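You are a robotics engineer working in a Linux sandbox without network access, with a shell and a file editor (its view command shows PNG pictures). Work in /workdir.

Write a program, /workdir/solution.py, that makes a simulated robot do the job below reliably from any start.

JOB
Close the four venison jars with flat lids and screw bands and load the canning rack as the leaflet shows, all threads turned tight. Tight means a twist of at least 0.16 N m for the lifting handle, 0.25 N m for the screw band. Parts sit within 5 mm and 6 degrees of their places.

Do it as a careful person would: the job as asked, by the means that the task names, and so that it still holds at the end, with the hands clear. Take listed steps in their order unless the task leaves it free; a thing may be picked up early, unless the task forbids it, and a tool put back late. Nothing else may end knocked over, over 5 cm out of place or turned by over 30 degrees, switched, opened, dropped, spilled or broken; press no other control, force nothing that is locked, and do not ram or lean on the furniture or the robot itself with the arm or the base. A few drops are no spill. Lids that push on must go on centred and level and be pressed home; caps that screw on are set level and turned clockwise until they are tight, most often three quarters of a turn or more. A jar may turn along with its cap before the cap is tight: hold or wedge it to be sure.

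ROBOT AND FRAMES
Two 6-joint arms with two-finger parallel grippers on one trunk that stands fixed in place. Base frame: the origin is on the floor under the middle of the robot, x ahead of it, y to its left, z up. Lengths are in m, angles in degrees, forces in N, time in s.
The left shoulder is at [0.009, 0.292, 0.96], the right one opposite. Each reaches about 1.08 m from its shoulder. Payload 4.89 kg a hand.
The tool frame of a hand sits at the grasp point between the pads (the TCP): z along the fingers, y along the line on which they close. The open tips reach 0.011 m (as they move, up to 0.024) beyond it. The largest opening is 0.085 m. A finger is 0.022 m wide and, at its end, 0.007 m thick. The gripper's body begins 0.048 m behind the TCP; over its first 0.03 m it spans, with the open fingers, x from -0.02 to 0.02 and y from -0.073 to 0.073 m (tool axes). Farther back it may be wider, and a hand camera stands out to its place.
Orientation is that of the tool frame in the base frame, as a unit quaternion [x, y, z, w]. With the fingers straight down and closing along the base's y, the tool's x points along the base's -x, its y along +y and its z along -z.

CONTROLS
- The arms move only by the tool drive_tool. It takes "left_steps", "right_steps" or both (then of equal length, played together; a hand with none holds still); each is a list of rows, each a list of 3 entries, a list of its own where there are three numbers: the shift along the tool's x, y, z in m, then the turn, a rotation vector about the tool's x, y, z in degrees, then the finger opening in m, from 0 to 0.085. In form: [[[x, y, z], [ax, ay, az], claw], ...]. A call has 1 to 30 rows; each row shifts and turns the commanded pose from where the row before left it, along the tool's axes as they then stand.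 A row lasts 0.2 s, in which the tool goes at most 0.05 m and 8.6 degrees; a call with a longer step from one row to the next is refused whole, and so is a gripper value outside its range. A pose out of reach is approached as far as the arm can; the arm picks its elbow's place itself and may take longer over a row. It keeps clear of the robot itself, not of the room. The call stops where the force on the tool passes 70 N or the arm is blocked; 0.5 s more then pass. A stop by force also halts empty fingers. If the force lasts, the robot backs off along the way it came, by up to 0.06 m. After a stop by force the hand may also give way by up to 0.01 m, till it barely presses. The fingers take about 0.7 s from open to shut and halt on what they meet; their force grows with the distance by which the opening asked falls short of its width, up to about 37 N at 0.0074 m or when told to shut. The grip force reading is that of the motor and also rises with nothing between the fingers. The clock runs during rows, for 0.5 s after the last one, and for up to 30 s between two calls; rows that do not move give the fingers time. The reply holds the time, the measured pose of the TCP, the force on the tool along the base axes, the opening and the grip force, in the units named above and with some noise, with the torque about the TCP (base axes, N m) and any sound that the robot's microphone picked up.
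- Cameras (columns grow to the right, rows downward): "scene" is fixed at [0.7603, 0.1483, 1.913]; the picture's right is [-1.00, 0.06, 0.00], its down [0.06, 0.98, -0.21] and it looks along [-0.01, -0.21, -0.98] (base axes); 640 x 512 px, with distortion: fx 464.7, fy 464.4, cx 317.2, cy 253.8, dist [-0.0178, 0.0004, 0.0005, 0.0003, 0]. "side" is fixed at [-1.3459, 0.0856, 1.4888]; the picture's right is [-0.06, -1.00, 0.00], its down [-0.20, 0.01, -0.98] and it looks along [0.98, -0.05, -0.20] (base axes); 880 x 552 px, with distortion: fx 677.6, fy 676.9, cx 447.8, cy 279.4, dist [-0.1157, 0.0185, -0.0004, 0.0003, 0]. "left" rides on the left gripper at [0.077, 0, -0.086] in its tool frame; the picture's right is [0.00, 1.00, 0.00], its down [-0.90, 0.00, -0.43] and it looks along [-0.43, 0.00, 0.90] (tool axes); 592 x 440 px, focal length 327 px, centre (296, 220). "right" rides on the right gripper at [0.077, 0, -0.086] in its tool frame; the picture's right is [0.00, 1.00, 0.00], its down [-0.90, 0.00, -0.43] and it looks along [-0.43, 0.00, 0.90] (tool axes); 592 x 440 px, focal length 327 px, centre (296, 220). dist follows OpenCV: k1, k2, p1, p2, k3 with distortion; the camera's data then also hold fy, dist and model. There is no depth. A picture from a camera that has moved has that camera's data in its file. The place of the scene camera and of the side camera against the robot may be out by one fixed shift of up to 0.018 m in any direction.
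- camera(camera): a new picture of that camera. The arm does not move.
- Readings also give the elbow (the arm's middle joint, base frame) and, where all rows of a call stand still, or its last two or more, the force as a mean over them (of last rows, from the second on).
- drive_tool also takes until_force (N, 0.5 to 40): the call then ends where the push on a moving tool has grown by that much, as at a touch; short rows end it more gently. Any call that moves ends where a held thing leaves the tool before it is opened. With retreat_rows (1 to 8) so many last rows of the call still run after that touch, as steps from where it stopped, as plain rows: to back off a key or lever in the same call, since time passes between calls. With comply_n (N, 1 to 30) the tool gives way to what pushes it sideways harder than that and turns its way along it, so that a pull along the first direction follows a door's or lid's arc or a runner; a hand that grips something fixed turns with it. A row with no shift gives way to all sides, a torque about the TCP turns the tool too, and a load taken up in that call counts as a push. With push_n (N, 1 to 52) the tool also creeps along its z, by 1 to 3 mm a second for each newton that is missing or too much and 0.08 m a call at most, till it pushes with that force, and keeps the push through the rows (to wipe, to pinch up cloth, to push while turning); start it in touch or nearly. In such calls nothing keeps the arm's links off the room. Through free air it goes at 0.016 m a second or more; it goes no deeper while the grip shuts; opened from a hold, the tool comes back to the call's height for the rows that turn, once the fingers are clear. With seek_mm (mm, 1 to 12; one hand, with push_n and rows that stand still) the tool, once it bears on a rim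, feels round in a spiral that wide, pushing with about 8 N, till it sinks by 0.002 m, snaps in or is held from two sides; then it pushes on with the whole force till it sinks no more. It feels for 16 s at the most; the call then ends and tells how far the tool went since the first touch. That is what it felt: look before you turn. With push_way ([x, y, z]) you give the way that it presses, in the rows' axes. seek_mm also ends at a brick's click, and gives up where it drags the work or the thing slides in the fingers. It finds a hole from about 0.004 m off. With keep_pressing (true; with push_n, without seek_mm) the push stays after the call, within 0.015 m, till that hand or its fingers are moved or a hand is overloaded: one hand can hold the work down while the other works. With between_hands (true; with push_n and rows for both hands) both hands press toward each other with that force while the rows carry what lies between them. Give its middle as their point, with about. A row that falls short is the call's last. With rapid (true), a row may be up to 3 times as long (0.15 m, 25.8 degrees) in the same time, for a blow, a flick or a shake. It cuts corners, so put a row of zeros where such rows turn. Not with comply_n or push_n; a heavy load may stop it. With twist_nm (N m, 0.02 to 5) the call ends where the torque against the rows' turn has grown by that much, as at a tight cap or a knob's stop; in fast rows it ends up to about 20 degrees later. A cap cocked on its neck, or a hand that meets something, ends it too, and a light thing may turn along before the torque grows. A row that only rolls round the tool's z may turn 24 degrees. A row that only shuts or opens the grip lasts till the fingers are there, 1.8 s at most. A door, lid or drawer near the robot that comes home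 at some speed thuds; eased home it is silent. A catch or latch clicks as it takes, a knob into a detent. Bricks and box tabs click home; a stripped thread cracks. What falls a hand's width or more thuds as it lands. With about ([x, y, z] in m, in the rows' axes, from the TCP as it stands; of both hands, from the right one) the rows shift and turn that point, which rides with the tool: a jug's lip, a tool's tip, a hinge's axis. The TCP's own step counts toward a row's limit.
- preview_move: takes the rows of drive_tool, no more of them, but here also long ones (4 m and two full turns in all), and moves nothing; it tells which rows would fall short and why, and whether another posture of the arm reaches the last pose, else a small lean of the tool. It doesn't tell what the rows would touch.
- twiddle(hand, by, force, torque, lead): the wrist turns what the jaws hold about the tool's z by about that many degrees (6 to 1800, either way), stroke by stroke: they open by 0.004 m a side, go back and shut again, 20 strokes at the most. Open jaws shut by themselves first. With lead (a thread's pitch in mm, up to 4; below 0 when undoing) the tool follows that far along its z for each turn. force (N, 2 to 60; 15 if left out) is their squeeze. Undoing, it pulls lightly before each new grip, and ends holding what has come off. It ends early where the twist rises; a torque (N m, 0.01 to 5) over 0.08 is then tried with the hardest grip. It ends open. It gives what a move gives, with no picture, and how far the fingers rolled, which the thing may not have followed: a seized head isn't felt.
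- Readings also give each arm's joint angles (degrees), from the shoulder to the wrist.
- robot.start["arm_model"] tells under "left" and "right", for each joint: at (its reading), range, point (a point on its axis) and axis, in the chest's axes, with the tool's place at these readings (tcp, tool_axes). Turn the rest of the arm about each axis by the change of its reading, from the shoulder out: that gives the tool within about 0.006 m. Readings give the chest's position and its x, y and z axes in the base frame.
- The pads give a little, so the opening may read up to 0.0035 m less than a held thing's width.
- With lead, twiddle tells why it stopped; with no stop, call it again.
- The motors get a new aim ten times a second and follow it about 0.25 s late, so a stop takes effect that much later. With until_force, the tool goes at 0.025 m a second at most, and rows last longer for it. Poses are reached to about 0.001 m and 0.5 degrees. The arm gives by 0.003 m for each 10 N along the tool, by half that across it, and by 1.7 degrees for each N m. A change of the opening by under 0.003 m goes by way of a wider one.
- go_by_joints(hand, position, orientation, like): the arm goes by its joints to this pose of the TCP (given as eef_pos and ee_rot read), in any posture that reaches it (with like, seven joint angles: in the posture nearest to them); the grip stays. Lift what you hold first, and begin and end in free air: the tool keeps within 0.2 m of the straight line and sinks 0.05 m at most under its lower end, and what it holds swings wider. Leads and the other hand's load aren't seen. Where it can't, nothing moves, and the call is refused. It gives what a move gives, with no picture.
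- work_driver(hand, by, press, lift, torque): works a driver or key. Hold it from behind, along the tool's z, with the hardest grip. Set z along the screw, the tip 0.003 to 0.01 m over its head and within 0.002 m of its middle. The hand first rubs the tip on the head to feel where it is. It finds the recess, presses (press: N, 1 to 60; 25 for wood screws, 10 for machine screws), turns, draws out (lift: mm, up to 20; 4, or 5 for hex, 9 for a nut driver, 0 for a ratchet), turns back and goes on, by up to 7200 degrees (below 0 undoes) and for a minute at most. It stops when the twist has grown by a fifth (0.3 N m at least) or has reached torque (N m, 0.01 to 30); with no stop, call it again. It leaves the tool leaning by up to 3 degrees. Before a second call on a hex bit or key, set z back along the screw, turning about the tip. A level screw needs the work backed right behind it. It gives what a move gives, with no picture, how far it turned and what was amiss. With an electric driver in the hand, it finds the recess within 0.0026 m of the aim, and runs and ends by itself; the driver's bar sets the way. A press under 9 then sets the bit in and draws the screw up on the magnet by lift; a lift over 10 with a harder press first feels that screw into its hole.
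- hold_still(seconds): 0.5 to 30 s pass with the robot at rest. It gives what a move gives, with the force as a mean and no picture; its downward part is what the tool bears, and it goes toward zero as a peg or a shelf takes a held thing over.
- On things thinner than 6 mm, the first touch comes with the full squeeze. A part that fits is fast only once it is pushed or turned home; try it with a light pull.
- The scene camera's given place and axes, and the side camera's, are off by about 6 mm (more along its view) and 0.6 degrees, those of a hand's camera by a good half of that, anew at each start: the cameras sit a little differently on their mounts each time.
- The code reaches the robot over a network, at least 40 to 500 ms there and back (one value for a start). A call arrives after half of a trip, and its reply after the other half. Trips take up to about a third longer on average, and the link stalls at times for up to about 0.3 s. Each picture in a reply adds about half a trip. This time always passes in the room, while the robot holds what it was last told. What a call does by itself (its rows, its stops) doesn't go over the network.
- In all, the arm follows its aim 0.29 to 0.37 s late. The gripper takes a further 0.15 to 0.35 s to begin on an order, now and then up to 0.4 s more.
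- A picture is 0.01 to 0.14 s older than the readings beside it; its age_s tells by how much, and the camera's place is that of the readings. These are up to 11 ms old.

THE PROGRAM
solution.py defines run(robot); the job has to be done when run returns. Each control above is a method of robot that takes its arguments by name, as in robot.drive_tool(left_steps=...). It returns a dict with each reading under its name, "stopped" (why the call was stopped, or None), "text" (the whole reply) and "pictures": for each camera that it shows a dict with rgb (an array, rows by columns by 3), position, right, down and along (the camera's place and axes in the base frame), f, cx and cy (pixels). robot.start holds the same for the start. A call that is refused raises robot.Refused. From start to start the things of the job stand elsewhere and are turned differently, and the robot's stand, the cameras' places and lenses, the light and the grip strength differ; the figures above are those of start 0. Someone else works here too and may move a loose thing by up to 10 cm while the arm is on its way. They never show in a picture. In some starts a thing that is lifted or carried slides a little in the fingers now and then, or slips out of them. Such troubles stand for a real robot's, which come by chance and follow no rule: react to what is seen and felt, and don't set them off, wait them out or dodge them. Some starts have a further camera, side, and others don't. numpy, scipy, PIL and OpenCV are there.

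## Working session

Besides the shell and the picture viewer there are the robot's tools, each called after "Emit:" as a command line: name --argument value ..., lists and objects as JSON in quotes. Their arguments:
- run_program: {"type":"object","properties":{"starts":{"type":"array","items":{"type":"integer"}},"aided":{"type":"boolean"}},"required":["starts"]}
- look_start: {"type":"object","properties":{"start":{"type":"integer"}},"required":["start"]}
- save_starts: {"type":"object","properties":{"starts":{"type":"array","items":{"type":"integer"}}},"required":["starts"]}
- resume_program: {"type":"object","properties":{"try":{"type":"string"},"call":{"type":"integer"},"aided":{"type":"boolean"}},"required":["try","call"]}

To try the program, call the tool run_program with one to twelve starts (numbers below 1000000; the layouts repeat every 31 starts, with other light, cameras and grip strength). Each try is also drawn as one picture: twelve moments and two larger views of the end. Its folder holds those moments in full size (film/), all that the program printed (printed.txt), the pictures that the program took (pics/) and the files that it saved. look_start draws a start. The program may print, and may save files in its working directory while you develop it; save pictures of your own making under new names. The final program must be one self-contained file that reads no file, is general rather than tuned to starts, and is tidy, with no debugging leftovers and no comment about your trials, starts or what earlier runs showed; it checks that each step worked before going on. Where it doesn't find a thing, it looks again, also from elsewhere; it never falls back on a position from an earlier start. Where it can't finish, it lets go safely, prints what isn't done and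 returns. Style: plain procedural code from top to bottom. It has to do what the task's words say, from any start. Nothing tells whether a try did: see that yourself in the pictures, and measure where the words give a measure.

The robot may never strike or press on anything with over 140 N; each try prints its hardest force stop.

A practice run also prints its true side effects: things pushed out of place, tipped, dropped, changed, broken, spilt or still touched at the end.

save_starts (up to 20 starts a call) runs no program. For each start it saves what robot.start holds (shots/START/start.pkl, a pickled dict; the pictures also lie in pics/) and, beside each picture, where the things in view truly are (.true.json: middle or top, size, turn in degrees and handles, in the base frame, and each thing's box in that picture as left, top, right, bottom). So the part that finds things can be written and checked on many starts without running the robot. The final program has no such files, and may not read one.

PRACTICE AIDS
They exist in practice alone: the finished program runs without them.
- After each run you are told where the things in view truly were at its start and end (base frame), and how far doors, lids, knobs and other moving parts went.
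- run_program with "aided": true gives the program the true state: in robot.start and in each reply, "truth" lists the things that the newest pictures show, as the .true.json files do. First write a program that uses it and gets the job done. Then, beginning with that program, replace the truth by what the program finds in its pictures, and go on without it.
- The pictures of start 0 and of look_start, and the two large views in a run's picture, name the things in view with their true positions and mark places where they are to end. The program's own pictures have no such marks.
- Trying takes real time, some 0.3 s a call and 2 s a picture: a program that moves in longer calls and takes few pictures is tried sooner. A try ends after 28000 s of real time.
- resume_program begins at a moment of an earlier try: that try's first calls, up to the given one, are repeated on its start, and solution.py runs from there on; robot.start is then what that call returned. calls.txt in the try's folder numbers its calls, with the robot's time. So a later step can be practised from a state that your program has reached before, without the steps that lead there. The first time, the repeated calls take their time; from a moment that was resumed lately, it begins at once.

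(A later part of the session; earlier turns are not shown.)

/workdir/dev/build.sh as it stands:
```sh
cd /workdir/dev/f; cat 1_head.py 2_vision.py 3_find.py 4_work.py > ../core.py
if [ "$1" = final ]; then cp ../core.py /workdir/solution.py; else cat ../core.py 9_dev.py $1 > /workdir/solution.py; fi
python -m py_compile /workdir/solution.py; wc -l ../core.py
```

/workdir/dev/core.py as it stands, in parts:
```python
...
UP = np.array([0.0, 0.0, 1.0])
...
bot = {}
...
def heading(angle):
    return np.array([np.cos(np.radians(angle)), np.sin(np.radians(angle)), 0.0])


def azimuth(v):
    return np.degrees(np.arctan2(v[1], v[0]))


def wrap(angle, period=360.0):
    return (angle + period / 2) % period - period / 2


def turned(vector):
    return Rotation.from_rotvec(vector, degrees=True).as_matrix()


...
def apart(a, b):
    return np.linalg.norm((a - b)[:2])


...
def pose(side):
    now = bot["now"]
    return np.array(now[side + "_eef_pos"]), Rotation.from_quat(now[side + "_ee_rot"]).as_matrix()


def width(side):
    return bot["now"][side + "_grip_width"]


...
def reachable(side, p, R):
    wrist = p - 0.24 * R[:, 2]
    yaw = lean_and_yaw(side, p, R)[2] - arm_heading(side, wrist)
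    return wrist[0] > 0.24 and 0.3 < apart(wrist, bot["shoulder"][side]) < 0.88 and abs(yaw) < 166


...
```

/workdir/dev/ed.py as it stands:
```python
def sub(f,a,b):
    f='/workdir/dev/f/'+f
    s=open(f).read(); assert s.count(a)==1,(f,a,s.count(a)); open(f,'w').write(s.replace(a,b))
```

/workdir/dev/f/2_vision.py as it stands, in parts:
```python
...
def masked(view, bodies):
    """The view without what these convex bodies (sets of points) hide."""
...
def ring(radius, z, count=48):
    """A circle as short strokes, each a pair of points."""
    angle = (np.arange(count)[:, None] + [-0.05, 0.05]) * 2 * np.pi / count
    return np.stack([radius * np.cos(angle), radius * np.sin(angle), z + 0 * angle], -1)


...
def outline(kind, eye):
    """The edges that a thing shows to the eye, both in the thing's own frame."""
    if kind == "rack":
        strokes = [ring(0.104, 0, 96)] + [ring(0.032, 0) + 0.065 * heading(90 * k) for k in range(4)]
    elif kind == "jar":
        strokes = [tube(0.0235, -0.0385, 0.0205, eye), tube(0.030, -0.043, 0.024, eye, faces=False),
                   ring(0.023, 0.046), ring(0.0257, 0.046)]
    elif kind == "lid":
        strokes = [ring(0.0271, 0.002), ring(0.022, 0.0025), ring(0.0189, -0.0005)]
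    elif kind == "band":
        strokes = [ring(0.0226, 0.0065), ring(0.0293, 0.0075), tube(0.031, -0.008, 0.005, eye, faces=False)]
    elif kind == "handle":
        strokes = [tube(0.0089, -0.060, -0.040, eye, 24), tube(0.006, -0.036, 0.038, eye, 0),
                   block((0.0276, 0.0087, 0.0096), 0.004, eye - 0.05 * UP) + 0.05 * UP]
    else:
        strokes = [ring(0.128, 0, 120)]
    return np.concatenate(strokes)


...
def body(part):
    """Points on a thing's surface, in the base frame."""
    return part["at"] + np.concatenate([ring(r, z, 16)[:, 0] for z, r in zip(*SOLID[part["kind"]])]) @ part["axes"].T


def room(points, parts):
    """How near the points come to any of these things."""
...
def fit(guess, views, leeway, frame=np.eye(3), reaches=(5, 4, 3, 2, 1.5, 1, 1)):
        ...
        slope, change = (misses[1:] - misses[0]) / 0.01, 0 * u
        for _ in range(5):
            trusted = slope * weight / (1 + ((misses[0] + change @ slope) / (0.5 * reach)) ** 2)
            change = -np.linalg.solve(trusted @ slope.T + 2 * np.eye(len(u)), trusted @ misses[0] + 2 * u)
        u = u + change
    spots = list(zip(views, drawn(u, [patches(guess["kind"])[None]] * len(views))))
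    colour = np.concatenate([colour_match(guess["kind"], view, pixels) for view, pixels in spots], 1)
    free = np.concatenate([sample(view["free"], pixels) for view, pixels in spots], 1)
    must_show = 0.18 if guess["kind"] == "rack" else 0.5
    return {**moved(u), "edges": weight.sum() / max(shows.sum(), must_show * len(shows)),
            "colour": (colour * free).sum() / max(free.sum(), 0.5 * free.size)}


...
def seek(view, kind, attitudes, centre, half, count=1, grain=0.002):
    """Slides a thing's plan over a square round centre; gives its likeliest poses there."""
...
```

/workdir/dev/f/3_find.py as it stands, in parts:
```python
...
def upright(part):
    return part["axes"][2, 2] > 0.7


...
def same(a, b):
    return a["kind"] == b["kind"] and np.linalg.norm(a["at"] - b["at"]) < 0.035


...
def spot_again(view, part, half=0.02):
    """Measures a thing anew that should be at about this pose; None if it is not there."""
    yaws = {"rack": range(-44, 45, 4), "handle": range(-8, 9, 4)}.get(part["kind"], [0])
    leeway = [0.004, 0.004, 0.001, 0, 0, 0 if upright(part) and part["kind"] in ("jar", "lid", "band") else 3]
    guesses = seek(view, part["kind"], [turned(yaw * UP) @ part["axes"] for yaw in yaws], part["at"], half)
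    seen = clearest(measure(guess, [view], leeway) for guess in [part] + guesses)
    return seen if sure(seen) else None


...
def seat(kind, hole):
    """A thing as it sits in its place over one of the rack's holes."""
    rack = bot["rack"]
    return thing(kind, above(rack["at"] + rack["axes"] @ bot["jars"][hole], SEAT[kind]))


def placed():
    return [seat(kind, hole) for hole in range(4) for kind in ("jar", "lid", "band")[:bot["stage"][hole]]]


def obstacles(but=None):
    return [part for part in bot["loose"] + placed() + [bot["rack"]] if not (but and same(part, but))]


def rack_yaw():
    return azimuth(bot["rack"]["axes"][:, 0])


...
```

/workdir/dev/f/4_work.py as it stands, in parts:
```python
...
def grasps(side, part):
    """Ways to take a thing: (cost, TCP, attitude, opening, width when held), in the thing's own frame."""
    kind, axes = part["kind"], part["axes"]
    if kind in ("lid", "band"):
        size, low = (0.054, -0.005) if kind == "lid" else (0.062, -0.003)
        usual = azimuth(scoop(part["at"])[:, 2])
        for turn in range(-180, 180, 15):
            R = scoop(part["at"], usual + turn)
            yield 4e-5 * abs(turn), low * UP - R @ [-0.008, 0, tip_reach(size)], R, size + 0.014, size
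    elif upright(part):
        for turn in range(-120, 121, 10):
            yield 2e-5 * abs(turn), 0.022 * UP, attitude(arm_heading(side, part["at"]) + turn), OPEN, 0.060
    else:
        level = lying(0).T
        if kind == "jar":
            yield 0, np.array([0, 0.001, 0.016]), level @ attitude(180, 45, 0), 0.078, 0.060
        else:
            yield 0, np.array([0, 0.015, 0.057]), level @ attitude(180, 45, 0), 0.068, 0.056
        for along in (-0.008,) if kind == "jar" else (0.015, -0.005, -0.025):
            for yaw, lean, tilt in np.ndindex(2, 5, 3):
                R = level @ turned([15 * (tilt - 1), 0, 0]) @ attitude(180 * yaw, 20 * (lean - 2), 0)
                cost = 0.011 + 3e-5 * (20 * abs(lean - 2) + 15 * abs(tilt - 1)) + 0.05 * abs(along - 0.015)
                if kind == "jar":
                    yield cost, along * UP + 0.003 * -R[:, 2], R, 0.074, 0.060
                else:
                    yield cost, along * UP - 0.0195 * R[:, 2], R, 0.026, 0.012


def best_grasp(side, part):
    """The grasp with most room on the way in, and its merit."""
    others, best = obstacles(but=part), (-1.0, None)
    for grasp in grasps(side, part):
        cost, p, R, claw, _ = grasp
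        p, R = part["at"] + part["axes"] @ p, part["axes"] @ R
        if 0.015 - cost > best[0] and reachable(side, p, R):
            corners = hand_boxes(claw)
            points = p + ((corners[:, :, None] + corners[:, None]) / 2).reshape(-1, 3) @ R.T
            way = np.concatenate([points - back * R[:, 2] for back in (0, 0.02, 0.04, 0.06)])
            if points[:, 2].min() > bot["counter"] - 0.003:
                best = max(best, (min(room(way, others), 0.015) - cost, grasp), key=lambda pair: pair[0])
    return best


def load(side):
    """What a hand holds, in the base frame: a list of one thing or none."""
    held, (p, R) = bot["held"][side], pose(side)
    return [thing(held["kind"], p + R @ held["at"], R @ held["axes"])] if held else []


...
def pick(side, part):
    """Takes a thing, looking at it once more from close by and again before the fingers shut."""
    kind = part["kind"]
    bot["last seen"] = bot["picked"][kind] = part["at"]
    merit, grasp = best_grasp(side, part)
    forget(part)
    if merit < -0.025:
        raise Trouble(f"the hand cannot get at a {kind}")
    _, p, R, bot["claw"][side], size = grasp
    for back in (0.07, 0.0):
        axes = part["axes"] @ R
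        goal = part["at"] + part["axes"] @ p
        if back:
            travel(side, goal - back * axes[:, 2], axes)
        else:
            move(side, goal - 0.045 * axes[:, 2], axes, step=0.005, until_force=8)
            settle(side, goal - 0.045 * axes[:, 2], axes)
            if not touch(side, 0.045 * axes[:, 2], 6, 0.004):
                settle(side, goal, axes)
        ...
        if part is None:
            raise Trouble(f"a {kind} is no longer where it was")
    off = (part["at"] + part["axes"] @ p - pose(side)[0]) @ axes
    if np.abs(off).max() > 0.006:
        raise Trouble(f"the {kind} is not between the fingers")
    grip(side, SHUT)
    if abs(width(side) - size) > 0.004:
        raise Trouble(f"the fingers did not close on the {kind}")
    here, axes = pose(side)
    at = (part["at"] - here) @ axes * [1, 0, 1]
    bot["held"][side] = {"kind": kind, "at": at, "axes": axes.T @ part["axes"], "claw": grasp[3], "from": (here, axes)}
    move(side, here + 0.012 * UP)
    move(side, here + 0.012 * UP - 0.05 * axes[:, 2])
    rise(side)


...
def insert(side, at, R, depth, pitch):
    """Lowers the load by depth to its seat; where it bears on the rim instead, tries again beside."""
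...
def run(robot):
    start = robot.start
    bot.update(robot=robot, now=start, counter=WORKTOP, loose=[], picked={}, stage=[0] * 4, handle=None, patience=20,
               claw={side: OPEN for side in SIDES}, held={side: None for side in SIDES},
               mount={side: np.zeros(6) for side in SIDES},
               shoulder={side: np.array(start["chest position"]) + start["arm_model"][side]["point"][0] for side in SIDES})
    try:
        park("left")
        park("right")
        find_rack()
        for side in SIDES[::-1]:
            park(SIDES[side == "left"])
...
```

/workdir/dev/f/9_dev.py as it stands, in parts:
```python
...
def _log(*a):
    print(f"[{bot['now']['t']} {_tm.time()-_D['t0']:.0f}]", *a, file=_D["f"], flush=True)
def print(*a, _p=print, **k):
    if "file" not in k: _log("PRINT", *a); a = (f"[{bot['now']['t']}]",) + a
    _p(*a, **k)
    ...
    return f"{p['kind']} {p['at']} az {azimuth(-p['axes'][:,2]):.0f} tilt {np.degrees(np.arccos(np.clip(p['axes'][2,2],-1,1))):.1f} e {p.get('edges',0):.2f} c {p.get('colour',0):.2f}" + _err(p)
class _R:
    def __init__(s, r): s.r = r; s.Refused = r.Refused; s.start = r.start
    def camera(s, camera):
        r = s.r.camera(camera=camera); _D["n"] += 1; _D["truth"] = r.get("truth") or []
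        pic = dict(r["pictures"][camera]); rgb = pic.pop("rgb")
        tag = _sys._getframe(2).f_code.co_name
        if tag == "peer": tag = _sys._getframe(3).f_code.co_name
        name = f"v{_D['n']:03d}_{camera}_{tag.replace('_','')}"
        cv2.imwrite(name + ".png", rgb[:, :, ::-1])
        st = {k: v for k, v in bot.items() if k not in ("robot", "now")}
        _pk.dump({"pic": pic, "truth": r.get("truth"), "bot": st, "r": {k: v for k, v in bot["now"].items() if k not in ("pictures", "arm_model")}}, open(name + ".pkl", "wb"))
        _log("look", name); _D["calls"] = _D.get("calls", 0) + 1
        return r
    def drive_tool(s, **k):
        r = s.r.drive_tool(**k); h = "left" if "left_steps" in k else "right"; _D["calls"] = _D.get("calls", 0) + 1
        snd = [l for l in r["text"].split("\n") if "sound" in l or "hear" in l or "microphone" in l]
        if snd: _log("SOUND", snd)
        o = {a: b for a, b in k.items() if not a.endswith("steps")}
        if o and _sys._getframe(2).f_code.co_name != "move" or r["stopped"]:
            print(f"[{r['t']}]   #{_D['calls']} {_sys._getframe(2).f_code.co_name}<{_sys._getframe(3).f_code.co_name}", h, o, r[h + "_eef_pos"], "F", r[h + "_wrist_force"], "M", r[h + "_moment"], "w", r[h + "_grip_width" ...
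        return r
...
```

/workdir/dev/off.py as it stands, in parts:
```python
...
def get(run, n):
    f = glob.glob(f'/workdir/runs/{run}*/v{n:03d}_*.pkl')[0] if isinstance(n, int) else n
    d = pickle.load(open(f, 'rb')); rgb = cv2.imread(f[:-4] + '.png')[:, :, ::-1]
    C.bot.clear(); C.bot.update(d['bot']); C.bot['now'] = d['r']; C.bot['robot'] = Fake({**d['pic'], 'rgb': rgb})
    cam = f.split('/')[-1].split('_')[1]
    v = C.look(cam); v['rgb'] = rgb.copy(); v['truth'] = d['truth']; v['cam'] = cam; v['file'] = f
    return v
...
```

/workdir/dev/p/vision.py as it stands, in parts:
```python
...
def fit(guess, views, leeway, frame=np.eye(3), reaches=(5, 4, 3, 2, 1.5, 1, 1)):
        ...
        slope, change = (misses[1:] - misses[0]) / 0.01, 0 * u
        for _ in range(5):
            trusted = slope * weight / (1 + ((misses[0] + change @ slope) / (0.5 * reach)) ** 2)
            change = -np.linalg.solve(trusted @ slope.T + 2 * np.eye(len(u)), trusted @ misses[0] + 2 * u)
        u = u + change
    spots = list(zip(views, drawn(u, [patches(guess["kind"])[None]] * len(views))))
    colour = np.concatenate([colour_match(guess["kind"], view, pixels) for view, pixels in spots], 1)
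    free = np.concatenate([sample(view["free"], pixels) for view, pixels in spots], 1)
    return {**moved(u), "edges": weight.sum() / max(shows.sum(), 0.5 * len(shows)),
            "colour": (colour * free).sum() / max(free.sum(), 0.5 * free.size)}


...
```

View /tmp/a.png

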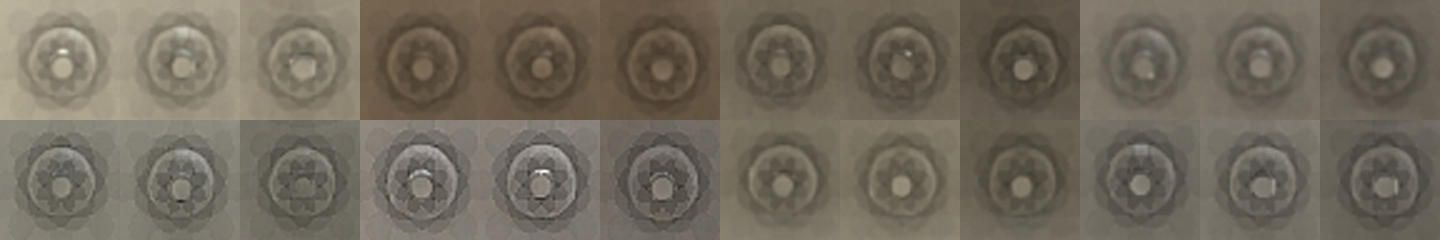

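```bash
cd /workdir/dev; python - <<'E'
from ed import sub
sub('2_vision.py','''        strokes = [ring(0.104, 0, 96)] + [ring(0.032, 0) + 0.065 * heading(90 * k) for k in range(4)]
''','''        strokes = [ring(0.104, 0, 96), ring(0.0104, 0.006, 32), ring(0.0028, 0.019, 20)]
        strokes += [ring(0.032, 0) + hole for hole, stage in zip(bot["holes"], bot["stage"]) if stage == 0]
''')
sub('2_vision.py','''    must_show = 0.18 if guess["kind"] == "rack" else 0.5
''','')
sub('2_vision.py','''must_show * len(shows)''','''0.5 * len(shows)''')
sub('3_find.py','''    yaws = {"rack": range(-44, 45, 4), "handle": range(-8, 9, 4)}.get(part["kind"], [0])
    leeway = [0.004, 0.004, 0.001, 0, 0, 0 if upright(part) and part["kind"] in ("jar", "lid", "band") else 3]
    guesses = seek(view, part["kind"], [turned(yaw * UP) @ part["axes"] for yaw in yaws], part["at"], half)
''','''    kind = part["kind"]
    if kind == "rack":
        yaws = range(-44, 45, 4) if 0 in bot["stage"] else [0]
    else:
        yaws = range(-8, 9, 4) if kind == "handle" or not upright(part) else [0]
    leeway = [0.004, 0.004, 0.001, 0, 0, 3 if len(yaws) > 1 else 0]
    guesses = seek(view, kind, [turned(yaw * UP) @ part["axes"] for yaw in yaws], part["at"], half)
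''')
import re
for f in ('3_find.py','4_work.py'):
    s=open('f/'+f).read().replace('bot["jars"]','bot["holes"]'); open('f/'+f,'w').write(s)
sub('4_work.py','''    bot["holes"] = sorted((0.065 * heading(90 * k) for k in range(4)),
                         key=lambda hole: -apart(rack["at"] + rack["axes"] @ hole, bot["shoulder"]["left"]))
''','''    bot["holes"].sort(key=lambda hole: -apart(rack["at"] + rack["axes"] @ hole, bot["shoulder"]["left"]))
''')
sub('4_work.py','''picked={}, stage=[0] * 4, handle=None, patience=20,
''','''picked={}, tried=[], handle=None, patience=20,
               holes=[0.065 * heading(90 * k) for k in range(4)], stage=[0] * 4,
''')
sub('4_work.py','''    """The grasp with most room on the way in, and its merit."""
    others, best = obstacles(but=part), (-1.0, None)
    for grasp in grasps(side, part):
        cost, p, R, claw, _ = grasp
        p, R = part["at"] + part["axes"] @ p, part["axes"] @ R
        if 0.015 - cost > best[0] and reachable(side, p, R):
''','''    """The grasp with most room on the way in, and its merit; what has failed here before counts for less."""
    others, best = obstacles(but=part), (-1.0, None)
    enough = 0.006 if part["kind"] in ("lid", "band") else 0.015
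    failed = [R for other, R in bot["tried"] if same(other, part)]
    for grasp in grasps(side, part):
        cost, p, R, claw, _ = grasp
        p, R = part["at"] + part["axes"] @ p, part["axes"] @ R
        cost += sum(0.004 * np.exp(-4 * Rotation.from_matrix(R.T @ other).magnitude() ** 2) for other in failed)
        if -cost > best[0] and reachable(side, p, R):
''')
sub('4_work.py','''(min(room(way, others), 0.015) - cost, grasp)''','''(min(room(way, others) - enough, 0) - cost, grasp)''')
sub('4_work.py','''    if merit < -0.025:''','''    if merit < -0.04:''')
sub('4_work.py','''    _, p, R, bot["claw"][side], size = grasp
''','''    _, p, R, bot["claw"][side], size = grasp
    bot["tried"].append((part, part["axes"] @ R))
''')
sub('4_work.py','''    here, axes = pose(side)
    at = (part["at"] - here) @ axes * [1, 0, 1]
''','''    bot["tried"].pop()
    here, axes = pose(side)
    at = (part["at"] - here) @ axes * [1, 0, 1]
''')
sub('4_work.py','''4e-5 * abs(turn), low''','''4e-5 * abs(turn + 5), low''')
sub('9_dev.py','''        r = s.r.drive_tool(**k); h =''','''        k = _fault(k)
        r = s.r.drive_tool(**k); h =''')
sub('9_dev.py','''class _R:''','''def _fault(k): return k
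class _R:''')
E
cat > f/x_drop.py <<'E'

# ---- fault injection (development only)
_F = {}
def _fault(k):
    h = "left" if "left_steps" in k else "right"; held = bot["held"][h]; rows = k[h + "_steps"]
    if "rng" not in _F:
        g = _F["rng"] = np.random.default_rng(int(abs(bot["now"]["left_eef_pos"][0] * 1e4) + abs(bot["now"]["right_eef_pos"][1] * 1e6)) + _SEED)
        _F["plan"] = {kind: [int(g.integers(n)), g.uniform(0.04, 0.14) if g.random() < 0.6 else g.uniform(0.14, 0.3)] for kind, n in _KINDS}
        _log("plan", _F["plan"])
    if not held or held["kind"] not in _F["plan"] or len(k) > 1: return k
    nth, far = _F["plan"][held["kind"]]
    if held["kind"] != "handle" and bot["stage"].index(min(bot["stage"])) < nth: return k
    for i, r in enumerate(rows):
        held["way"] = held.get("way", 0) + np.linalg.norm(r[0])
        if held["way"] > far:
            del _F["plan"][held["kind"]]; _log("FAULT", held["kind"], round(far, 3), pose(h)[0])
            w = min(width(h) + 0.008, 0.085)
            return {h + "_steps": rows[:i] + [[r[0], r[1], w]] + [[[0, 0, 0], [0, 0, 0], w]] * 4 + [[[0, 0, 0], [0, 0, 0], 0.0]] * 7}
    return k
_SEED = 0
_KINDS = (("jar", 4), ("lid", 4), ("band", 4), ("handle", 1))
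E
bash build.sh x_drop.py; cat > g/t4.py <<'E'
import sys; sys.path.insert(0,'/workdir/dev')
from off import *
for d in sorted(glob.glob('/workdir/runs/026*')):
    o=d[-7:]
    for f in sorted(glob.glob(d+'/*left_checkrack.pkl'))[2:6]:
        v=get('',f); C.bot['holes']=C.bot['jars']; v=C.masked(v,[C.body(p) for p in C.placed()+C.load('left')])
        r=C.spot_again(v,C.bot['rack'],0.11); T=[t for t in v['truth'] if 'rack' in t['name']][0]
        o+=' | None' if not r else f" | {r['edges']:.2f} {((r['at']-T['centre'])*1000)[:2].round(1)} {C.wrap(C.azimuth(r['axes'][:,0])-C.rack_yaw()):.1f}"
    print(o)
E
python g/t4.py
```

```text
1092 ../core.py
_start0 | 0.72 [-0.5  0.5] 0.0 | 0.73 [-0.5  0.8] -0.3 | 0.66 [-0.2  0.7] 0.0
_start1 | 0.72 [-0. -0.] -0.0 | 0.75 [0.2 0.1] -0.2 | 0.75 [-0.2 -0.9] 0.0 | 0.71 [-0.2 -0.2] 0.0
start10 | 0.68 [0.9 0.2] -0.1 | 0.68 [ 0.7 -0. ] -0.2 | 0.68 [0.1 0.3] 0.0
start11 | 0.67 [-1.2 -0.2] -0.1 | 0.70 [-0.9 -0.1] -0.2 | 0.70 [-0.7  0.2] 0.0 | 0.66 [-0.5 -0.1] 0.0
start12 | 0.71 [-0.1 -0.3] 0.1 | 0.74 [-0.  -0.2] -0.5 | 0.68 [ 0.  -0.2] 0.0
start13 | 0.72 [-0.5 -0.4] 0.0 | 0.73 [-0.7 -0.2] -0.3 | 0.75 [-0.2  0.1] 0.0
start14 | 0.72 [0.2 0.2] -0.0 | 0.71 [-0.1  0.1] -0.5 | 0.73 [0.4 0.4] 0.0
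start15 | 0.71 [ 0.1 -0.2] -0.3 | 0.75 [ 0.  -0.5] -0.4 | 0.69 [0.4 0. ] 0.0 | 0.73 [1.  0.2] 0.0
_start5 | 0.70 [0.1 0.8] 0.1 | 0.73 [0.1 0.8] -0.4 | 0.75 [-0.6  0.2] 0.0 | 0.71 [-0.1 -0.2] 0.0
_start7 | 0.67 [0.3 0.1] -0.1 | 0.66 [0.1 0.1] -0.2 | 0.69 [0.7 0.3] 0.0 | 0.68 [0.7 0.1] 0.0
_start8 | 0.71 [ 0.4 -0.1] -0.1 | 0.75 [ 0.5 -0.3] -0.4 | 0.74 [0.1 0.2] 0.0
_start9 | 0.70 [-0.9  0.6] 0.2 | 0.74 [-0.6  0.3] -0.3 | 0.75 [-0.5 -0.5] 0.0 | 0.74 [-0.2 -0.4] 0.0
```

Emit:
run_program --starts '[16,17,18,19,20,21]' --aided true

```text
start 16: the program ran to its end; ended at 2414 s after 647 calls; force stops 0; side effects: none; picture: runs/027_start16/film.png
truly, at the start (base frame, m): canning rack middle [0.64, 0.056, 0.938], turned -42.0 degrees; venison jar middle [0.463, 0.111, 0.96], turned -52.0 degrees; flat lid middle [0.925, -0.053, 0.932], turned -52.0 degrees; venison jar middle [0.542, 0.189, 0.96], turned 29.0 degrees; flat lid middle [0.977, -0.121, 0.932], turned -52.0 degrees; venison jar middle [0.482, 0.272, 0.96], turned 99.0 degrees; flat lid middle [0.855, -0.107, 0.932], turned -52.0 degrees; venison jar middle [0.634, 0.388, 0.96], turned 139.0 degrees; flat lid middle [0.908, -0.175, 0.932], turned -52.0 degrees; lifting handle middle [0.716, 0.206, 0.923], turned 43.0 degrees; screw band middle [0.697, -0.118, 0.922], turned -59.0 degrees; screw band middle [0.766, -0.211, 0.922], turned -60.0 degrees; screw band middle [0.841, -0.262, 0.922], turned -52.0 degrees; screw band middle [0.787, -0.024, 0.922], turned -36.0 degrees
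truly, at the end (base frame, m): canning rack middle [0.64, 0.056, 0.938], turned -42.0 degrees; venison jar middle [0.643, -0.01, 0.966], turned -29.0 degrees; flat lid middle [0.705, 0.06, 1.011], turned -50.0 degrees; venison jar middle [0.705, 0.06, 0.966], turned 42.0 degrees; flat lid middle [0.635, 0.121, 1.011], turned -45.0 degrees; venison jar middle [0.636, 0.121, 0.966], turned 105.0 degrees; flat lid middle [0.918, -0.235, 0.922], turned 123.0 degrees; venison jar middle [0.574, 0.054, 0.966], turned 132.0 degrees; flat lid middle [0.643, -0.01, 1.011], turned -12.0 degrees; lifting handle middle [0.716, 0.206, 0.923], turned 43.0 degrees; screw band middle [0.697, -0.118, 0.922], turned -59.0 degrees; screw band middle [0.766, -0.212, 0.922], turned -61.0 degrees; screw band middle [0.841, -0.263, 0.922], turned -53.0 degrees; screw band middle [0.787, -0.024, 0.922], turned -36.0 degrees
[415.7] While loading a jar: the jar slipped out of the fingers.
[521.2] While laying a lid: the lid slipped out of the fingers.
[714.5] While laying a lid: the right arm met something on its way.
[717.0] While freeing the right hand: the right arm met something on its way.
[719.3] While freeing the right hand: the right arm met something on its way.
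[721.5] While freeing the right hand: the right arm met something on its way.
[773.0] While laying a lid: the right arm met something on its way.
[875.0] While laying a lid: the right arm met something on its way.
[983.3] While laying a lid: the right arm met something on its way.
[1083.9] While laying a lid: the right arm met something on its way.
[1191.2] While laying a lid: the right arm met something on its way.
[1287.9] While laying a lid: the right arm met something on its way.
[1387.3] While laying a lid: the right arm met something on its way.
[1492.9] While laying a lid: the right arm met something on its way.
[1594.0] While laying a lid: the right arm met something on its way.
[1694.4] While laying a lid: the right arm met something on its way.
[1746.4] While laying a lid: the right arm met something on its way.
[1854.8] While laying a lid: the right arm met something on its way.
[1963.7] While laying a lid: the right arm met something on its way.
[2074.4] While laying a lid: the right arm met something on its way.
[2176.8] While laying a lid: the right arm met something on its way.
[2276.6] While laying a lid: the right arm met something on its way.
[2379.9] While laying a lid: the right arm met something on its way.
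[2413.7] Not done: laying a lid and what follows it.

start 17: the program ran to its end; ended at 2767 s after 667 calls; force stops 0; side effects: none; picture: runs/027_start17/film.png
truly, at the start (base frame, m): canning rack middle [0.616, -0.046, 0.938], turned -48.0 degrees; venison jar middle [0.42, 0.009, 0.96], turned -26.0 degrees; flat lid middle [0.886, -0.172, 0.932], turned -38.0 degrees; venison jar middle [0.498, 0.071, 0.96], turned 19.0 degrees; flat lid middle [0.954, -0.225, 0.932], turned -38.0 degrees; venison jar middle [0.455, 0.173, 0.96], turned 95.0 degrees; flat lid middle [0.832, -0.242, 0.932], turned -38.0 degrees; venison jar middle [0.651, 0.289, 0.96], turned 178.0 degrees; flat lid middle [0.9, -0.295, 0.932], turned -38.0 degrees; lifting handle middle [0.681, 0.101, 0.923], turned 43.0 degrees; screw band middle [0.666, -0.247, 0.922], turned -57.0 degrees; screw band middle [0.739, -0.311, 0.922], turned -43.0 degrees; screw band middle [0.821, -0.372, 0.922], turned -73.0 degrees; screw band middle [0.754, -0.148, 0.922], turned -38.0 degrees
truly, at the end (base frame, m): canning rack middle [0.616, -0.046, 0.938], turned -48.0 degrees; venison jar middle [0.613, -0.11, 0.966], turned 7.0 degrees; flat lid middle [0.68, -0.048, 1.011], turned -23.0 degrees; venison jar middle [0.681, -0.048, 0.966], turned 111.0 degrees; flat lid middle [0.613, -0.109, 1.011], turned -19.0 degrees; venison jar middle [0.619, 0.021, 0.966], turned 107.0 degrees; flat lid middle [0.79, -0.29, 0.916], turned -13.0 degrees; venison jar middle [0.55, -0.043, 0.966], turned 173.0 degrees; flat lid middle [0.618, 0.021, 1.011], turned -15.0 degrees; lifting handle middle [0.681, 0.101, 0.923], turned 43.0 degrees; screw band middle [0.666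, -0.247, 0.922], turned -57.0 degrees; screw band middle [0.735, -0.315, 0.922], turned -43.0 degrees; screw band middle [0.821, -0.372, 0.922], turned -73.0 degrees; screw band middle [0.754, -0.148, 0.922], turned -38.0 degrees; kitchen scale middle [0.438, 0.693, 0.923], turned -45.0 degrees; measuring jug middle [0.7, 0.516, 0.986], turned 115.0 degrees
[418.6] While loading a jar: the jar slipped out of the fingers.
[446.7] While loading a jar: a jar is no longer where it was.
[552.9] While laying a lid: the lid slipped out of the fingers.
[813.4] While laying a lid: the right arm met something on its way.
[931.4] While laying a lid: the right arm met something on its way.
[1041.9] While laying a lid: the right arm met something on its way.
[1161.5] While laying a lid: the right arm met something on its way.
[1271.0] While laying a lid: the right arm met something on its way.
[1380.8] While laying a lid: the right arm met something on its way.
[1492.8] While laying a lid: the right arm met something on its way.
[1609.7] While laying a lid: the right arm met something on its way.
[1737.0] While laying a lid: the right arm met something on its way.
[1856.7] While laying a lid: the right arm met something on its way.
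[1980.4] While laying a lid: the right arm met something on its way.
[2090.7] While laying a lid: the right arm met something on its way.
[2197.5] While laying a lid: the right arm met something on its way.
[2315.0] While laying a lid: the right arm met something on its way.
[2437.6] While laying a lid: the right arm met something on its way.
[2575.6] While laying a lid: the right arm met something on its way.
[2716.8] While laying a lid: the right arm met something on its way.
[2766.6] Not done: laying a lid and what follows it.

start 18: the program ran to its end; ended at 3690 s after 817 calls; force stops 0; side effects: none; picture: runs/027_start18/film.png
truly, at the start (base frame, m): canning rack middle [0.622, -0.043, 0.938], turned -45.0 degrees; venison jar middle [0.42, -0.012, 0.96], turned -44.0 degrees; flat lid middle [0.876, -0.151, 0.932], turned -40.0 degrees; venison jar middle [0.462, 0.105, 0.96], turned 37.0 degrees; flat lid middle [0.942, -0.207, 0.932], turned -40.0 degrees; venison jar middle [0.413, 0.2, 0.96], turned 129.0 degrees; flat lid middle [0.82, -0.219, 0.932], turned -40.0 degrees; venison jar middle [0.531, 0.253, 0.96], turned 144.0 degrees; flat lid middle [0.885, -0.274, 0.932], turned -40.0 degrees; lifting handle middle [0.681, 0.101, 0.923], turned 43.0 degrees; screw band middle [0.69, -0.236, 0.922], turned 54.0 degrees; screw band middle [0.749, -0.301, 0.922], turned -47.0 degrees; screw band middle [0.828, -0.371, 0.922], turned -24.0 degrees; screw band middle [0.737, -0.152, 0.922], turned -39.0 degrees
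truly, at the end (base frame, m): canning rack middle [0.622, -0.043, 0.938], turned -45.0 degrees; venison jar middle [0.687, -0.043, 0.966], turned -12.0 degrees; flat lid middle [0.621, -0.108, 1.011], turned -32.0 degrees; venison jar middle [0.621, -0.108, 0.966], turned 60.0 degrees; flat lid middle [0.62, 0.023, 1.011], turned -22.0 degrees; venison jar middle [0.555, -0.042, 0.966], turned 149.0 degrees; flat lid middle [0.686, -0.043, 1.011], turned -23.0 degrees; venison jar middle [0.621, 0.023, 0.966], turned 147.0 degrees; flat lid middle [0.831, -0.311, 0.916], turned 67.0 degrees; lifting handle middle [0.681, 0.101, 0.923], turned 43.0 degrees; screw band middle [0.69, -0.236, 0.922], turned 54.0 degrees; screw band middle [0.749, -0.301, 0.922], turned -47.0 degrees; screw band middle [0.828, -0.371, 0.922], turned -24.0 degrees; screw band middle [0.737, -0.152, 0.922], turned -39.0 degrees; kitchen scale tare button middle [0.416, 0.593, 0.933], slid to -0.0 (shut 0.0, open 0.002); kitchen scale middle [0.438, 0.693, 0.923], turned -45.0 degrees
truly, parts that move: kitchen scale tare button slides from 0 (shut) to 2 (open) mm: -0 at the start, -0 to -0 on the way, -0 at the end
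[416.1] While loading a jar: the jar slipped out of the fingers.
[464.6] While loading a jar: the jar slipped out of the fingers.
[663.9] While laying a lid: the lid slipped out of the fingers.
[877.7] While laying a lid: the right arm met something on its way.
[1039.2] While laying a lid: the right arm met something on its way.
[1209.7] While laying a lid: the right arm met something on its way.
[1370.8] While laying a lid: the right arm met something on its way.
[1528.2] While laying a lid: the right arm met something on its way.
[1693.2] While laying a lid: the right arm met something on its way.
[1861.6] While laying a lid: the right arm met something on its way.
[2024.9] While laying a lid: the right arm met something on its way.
[2184.1] While laying a lid: the right arm met something on its way.
[2347.3] While laying a lid: the right arm met something on its way.
[2536.4] While laying a lid: the right arm met something on its way.
[2742.3] While laying a lid: the right arm met something on its way.
[2943.0] While laying a lid: the right arm met something on its way.
[3133.2] While laying a lid: the right arm met something on its way.
[3282.9] While laying a lid: the right arm met something on its way.
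[3466.0] While laying a lid: the right arm met something on its way.
[3649.9] While laying a lid: the right arm met something on its way.
[3689.8] Not done: laying a lid and what follows it.

start 19: the program ran to its end; ended at 1589 s after 344 calls; force stops 0; side effects: none; picture: runs/027_start19/film.png
truly, at the start (base frame, m): canning rack middle [0.636, 0.033, 0.938], turned -44.0 degrees; venison jar middle [0.479, 0.143, 0.96], turned -11.0 degrees; flat lid middle [0.922, -0.054, 0.932], turned -37.0 degrees; venison jar middle [0.572, 0.205, 0.96], turned 26.0 degrees; flat lid middle [0.991, -0.106, 0.932], turned -37.0 degrees; venison jar middle [0.472, 0.285, 0.96], turned 87.0 degrees; flat lid middle [0.869, -0.125, 0.932], turned -37.0 degrees; venison jar middle [0.61, 0.329, 0.96], turned 151.0 degrees; flat lid middle [0.938, -0.176, 0.932], turned -37.0 degrees; lifting handle middle [0.721, 0.167, 0.923], turned 43.0 degrees; screw band middle [0.718, -0.114, 0.922], turned -66.0 degrees; screw band middle [0.762, -0.214, 0.922], turned -44.0 degrees; screw band middle [0.842, -0.289, 0.922], turned -118.0 degrees; screw band middle [0.792, -0.038, 0.922], turned -52.0 degrees
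truly, at the end (base frame, m): canning rack middle [0.636, 0.033, 0.938], turned -44.0 degrees; venison jar middle [0.703, 0.163, 0.955], turned -151.0 degrees; flat lid middle [0.922, -0.054, 0.932], turned -37.0 degrees; venison jar middle [0.7, 0.036, 0.966], turned -13.0 degrees; flat lid middle [0.991, -0.106, 0.932], turned -37.0 degrees; venison jar middle [0.634, 0.099, 0.966], turned 89.0 degrees; flat lid middle [0.869, -0.125, 0.932], turned -37.0 degrees; venison jar middle [0.637, -0.033, 0.966], turned 147.0 degrees; flat lid middle [0.938, -0.176, 0.932], turned -37.0 degrees; lifting handle middle [0.721, 0.169, 0.923], turned 43.0 degrees; screw band middle [0.718, -0.114, 0.922], turned -66.0 degrees; screw band middle [0.762, -0.214, 0.922], turned -44.0 degrees; screw band middle [0.842, -0.289, 0.922], turned -118.0 degrees; screw band middle [0.792, -0.038, 0.922], turned -52.0 degrees
[268.6] While loading a jar: a jar is no longer where it was.
[405.9] While loading a jar: the jar slipped out of the fingers.
[847.0] While loading a jar: no loose jar is to be seen.
[1195.3] While loading a jar: no loose jar is to be seen.
[1526.2] While loading a jar: no loose jar is to be seen.
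[1588.8] Not done: loading a jar and what follows it.

start 20: the program ran to its end; ended at 1884 s after 892 calls; force stops 0; side effects: none; picture: runs/027_start20/film.png
truly, at the start (base frame, m): canning rack middle [0.567, 0.115, 0.938], turned -49.0 degrees; venison jar middle [0.407, 0.192, 0.96], turned -50.0 degrees; flat lid middle [0.876, 0.033, 0.932], turned -45.0 degrees; venison jar middle [0.472, 0.294, 0.96], turned -9.0 degrees; flat lid middle [0.937, -0.028, 0.932], turned -45.0 degrees; venison jar middle [0.399, 0.498, 0.96], turned -50.0 degrees; flat lid middle [0.814, -0.029, 0.932], turned -45.0 degrees; venison jar middle [0.539, 0.476, 0.96], turned 175.0 degrees; flat lid middle [0.874, -0.09, 0.932], turned -45.0 degrees; lifting handle middle [0.659, 0.255, 0.923], turned 46.0 degrees; screw band middle [0.625, -0.055, 0.922], turned -53.0 degrees; screw band middle [0.687, -0.141, 0.922], turned -45.0 degrees; screw band middle [0.782, -0.176, 0.922], turned 151.0 degrees; screw band middle [0.698, -0.005, 0.922], turned -40.0 degrees
truly, at the end (base frame, m): canning rack middle [0.567, 0.116, 0.938], turned -49.0 degrees; venison jar middle [0.634, 0.111, 0.966], turned -103.0 degrees; flat lid middle [0.564, 0.051, 1.011], turned -95.0 degrees; venison jar middle [0.564, 0.051, 0.966], turned -67.0 degrees; flat lid middle [0.573, 0.183, 1.011], turned -92.0 degrees; venison jar middle [0.573, 0.182, 0.966], turned -142.0 degrees; flat lid middle [0.635, 0.111, 1.011], turned -81.0 degrees; venison jar middle [0.503, 0.123, 0.966], turned 76.0 degrees; flat lid middle [0.503, 0.123, 1.011], turned -100.0 degrees; lifting handle middle [0.659, 0.255, 0.923], turned 46.0 degrees; screw band middle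 [0.634, 0.111, 1.008], turned -171.0 degrees; screw band middle [0.573, 0.182, 1.008], turned -170.0 degrees; screw band middle [0.503, 0.123, 1.008], turned -120.0 degrees; screw band middle [0.564, 0.051, 1.008], turned -157.0 degrees
truly, parts that move: kitchen scale tare button slides from 0 (shut) to 2 (open) mm: -0 at the start, -0 to -0 on the way, -0 at the end
[355.3] While loading a jar: the jar slipped out of the fingers.
[473.4] While loading a jar: a jar is no longer where it was.
[514.8] While loading a jar: a jar is no longer where it was.
[786.8] While laying a lid: the lid slipped out of the fingers.
[1260.3] While screwing a band on: the band slipped out of the fingers.
[1555.0] While tightening a band: the band is not to be seen on its jar.
[1575.1] While tightening a band: the band is not to be seen on its jar.
[1598.2] While tightening a band: the band is not to be seen on its jar.
[1619.8] While tightening a band: the band is not to be seen on its jar.
[1640.6] While tightening a band: the band is not to be seen on its jar.
[1663.0] While tightening a band: the band is not to be seen on its jar.
[1684.2] While tightening a band: the band is not to be seen on its jar.
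[1705.8] While tightening a band: the band is not to be seen on its jar.
[1728.2] While tightening a band: the band is not to be seen on its jar.
[1750.7] While tightening a band: the band is not to be seen on its jar.
[1770.2] While tightening a band: the band is not to be seen on its jar.
[1791.4] While tightening a band: the band is not to be seen on its jar.
[1811.1] While tightening a band: the band is not to be seen on its jar.
[1835.3] While tightening a band: the band is not to be seen on its jar.
[1855.0] While tightening a band: the band is not to be seen on its jar.
[1883.5] Not done: tightening a band and what follows it.

start 21: the program ran to its end; ended at 1813 s after 821 calls; force stops 0; side effects: none; picture: runs/027_start21/film.png
truly, at the start (base frame, m): canning rack middle [0.622, 0.098, 0.938], turned -45.0 degrees; venison jar middle [0.413, 0.165, 0.96], turned -47.0 degrees; flat lid middle [0.888, -0.046, 0.932], turned -46.0 degrees; venison jar middle [0.525, 0.244, 0.96], turned 27.0 degrees; flat lid middle [0.947, -0.107, 0.932], turned -46.0 degrees; venison jar middle [0.443, 0.328, 0.96], turned 103.0 degrees; flat lid middle [0.824, -0.107, 0.932], turned -46.0 degrees; venison jar middle [0.541, 0.435, 0.96], turned -160.0 degrees; flat lid middle [0.884, -0.169, 0.932], turned -46.0 degrees; lifting handle middle [0.681, 0.242, 0.923], turned 43.0 degrees; screw band middle [0.658, -0.08, 0.922], turned -45.0 degrees; screw band middle [0.748, -0.177, 0.922], turned -98.0 degrees; screw band middle [0.819, -0.248, 0.922], turned 60.0 degrees; screw band middle [0.771, 0.019, 0.922], turned -39.0 degrees; steel mixing bowl middle [0.827, 0.332, 0.976], turned -45.0 degrees; ribbed draining board middle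 [0.886, -0.107, 0.922], turned -46.0 degrees
truly, at the end (base frame, m): canning rack middle [0.622, 0.098, 0.938], turned -45.0 degrees; venison jar middle [0.623, 0.035, 0.966], turned -83.0 degrees; flat lid middle [0.622, 0.035, 1.011], turned -85.0 degrees; venison jar middle [0.688, 0.099, 0.966], turned -18.0 degrees; flat lid middle [0.559, 0.099, 1.011], turned -90.0 degrees; venison jar middle [0.621, 0.164, 0.966], turned 48.0 degrees; flat lid middle [0.688, 0.099, 1.011], turned -79.0 degrees; venison jar middle [0.558, 0.099, 0.966], turned 132.0 degrees; flat lid middle [0.621, 0.164, 1.011], turned -82.0 degrees; lifting handle middle [0.622, 0.098, 1.009], turned -136.0 degrees; screw band middle [0.688, 0.099, 1.008], turned 166.0 degrees; screw band middle [0.621, 0.164, 1.008], turned 133.0 degrees; screw band middle [0.558, 0.099, 1.008], turned -57.0 degrees; screw band middle [0.623, 0.035, 1.008], turned 135.0 degrees
[286.2] While loading a jar: the jar slipped out of the fingers.
[674.4] While laying a lid: the lid slipped out of the fingers.
[1076.4] While screwing a band on: the band slipped out of the fingers.
[1571.6] While fitting the handle: the handle slipped out of the fingers.
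[1812.6] Done.
```

```bash
cd /workdir; ls; ls runs | tail -20; wc -l dev/f/*; cat dev/build.sh
```

```text
__pycache__
dev
pics
runs
shots
solution.py
start0
024_start6
025_start6
026_start0
026_start1
026_start10
026_start11
026_start12
026_start13
026_start14
026_start15
026_start5
026_start7
026_start8
026_start9
027_start16
027_start17
027_start18
027_start19
027_start20
027_start21
  225 dev/f/1_head.py
  255 dev/f/2_vision.py
  178 dev/f/3_find.py
  434 dev/f/4_work.py
   57 dev/f/9_dev.py
   21 dev/f/x_drop.py
 1170 total
cd /workdir/dev/f; cat 1_head.py 2_vision.py 3_find.py 4_work.py > ../core.py
if [ "$1" = final ]; then cp ../core.py /workdir/solution.py; else cat ../core.py 9_dev.py $1 > /workdir/solution.py; fi
python -m py_compile /workdir/solution.py; wc -l ../core.py
```

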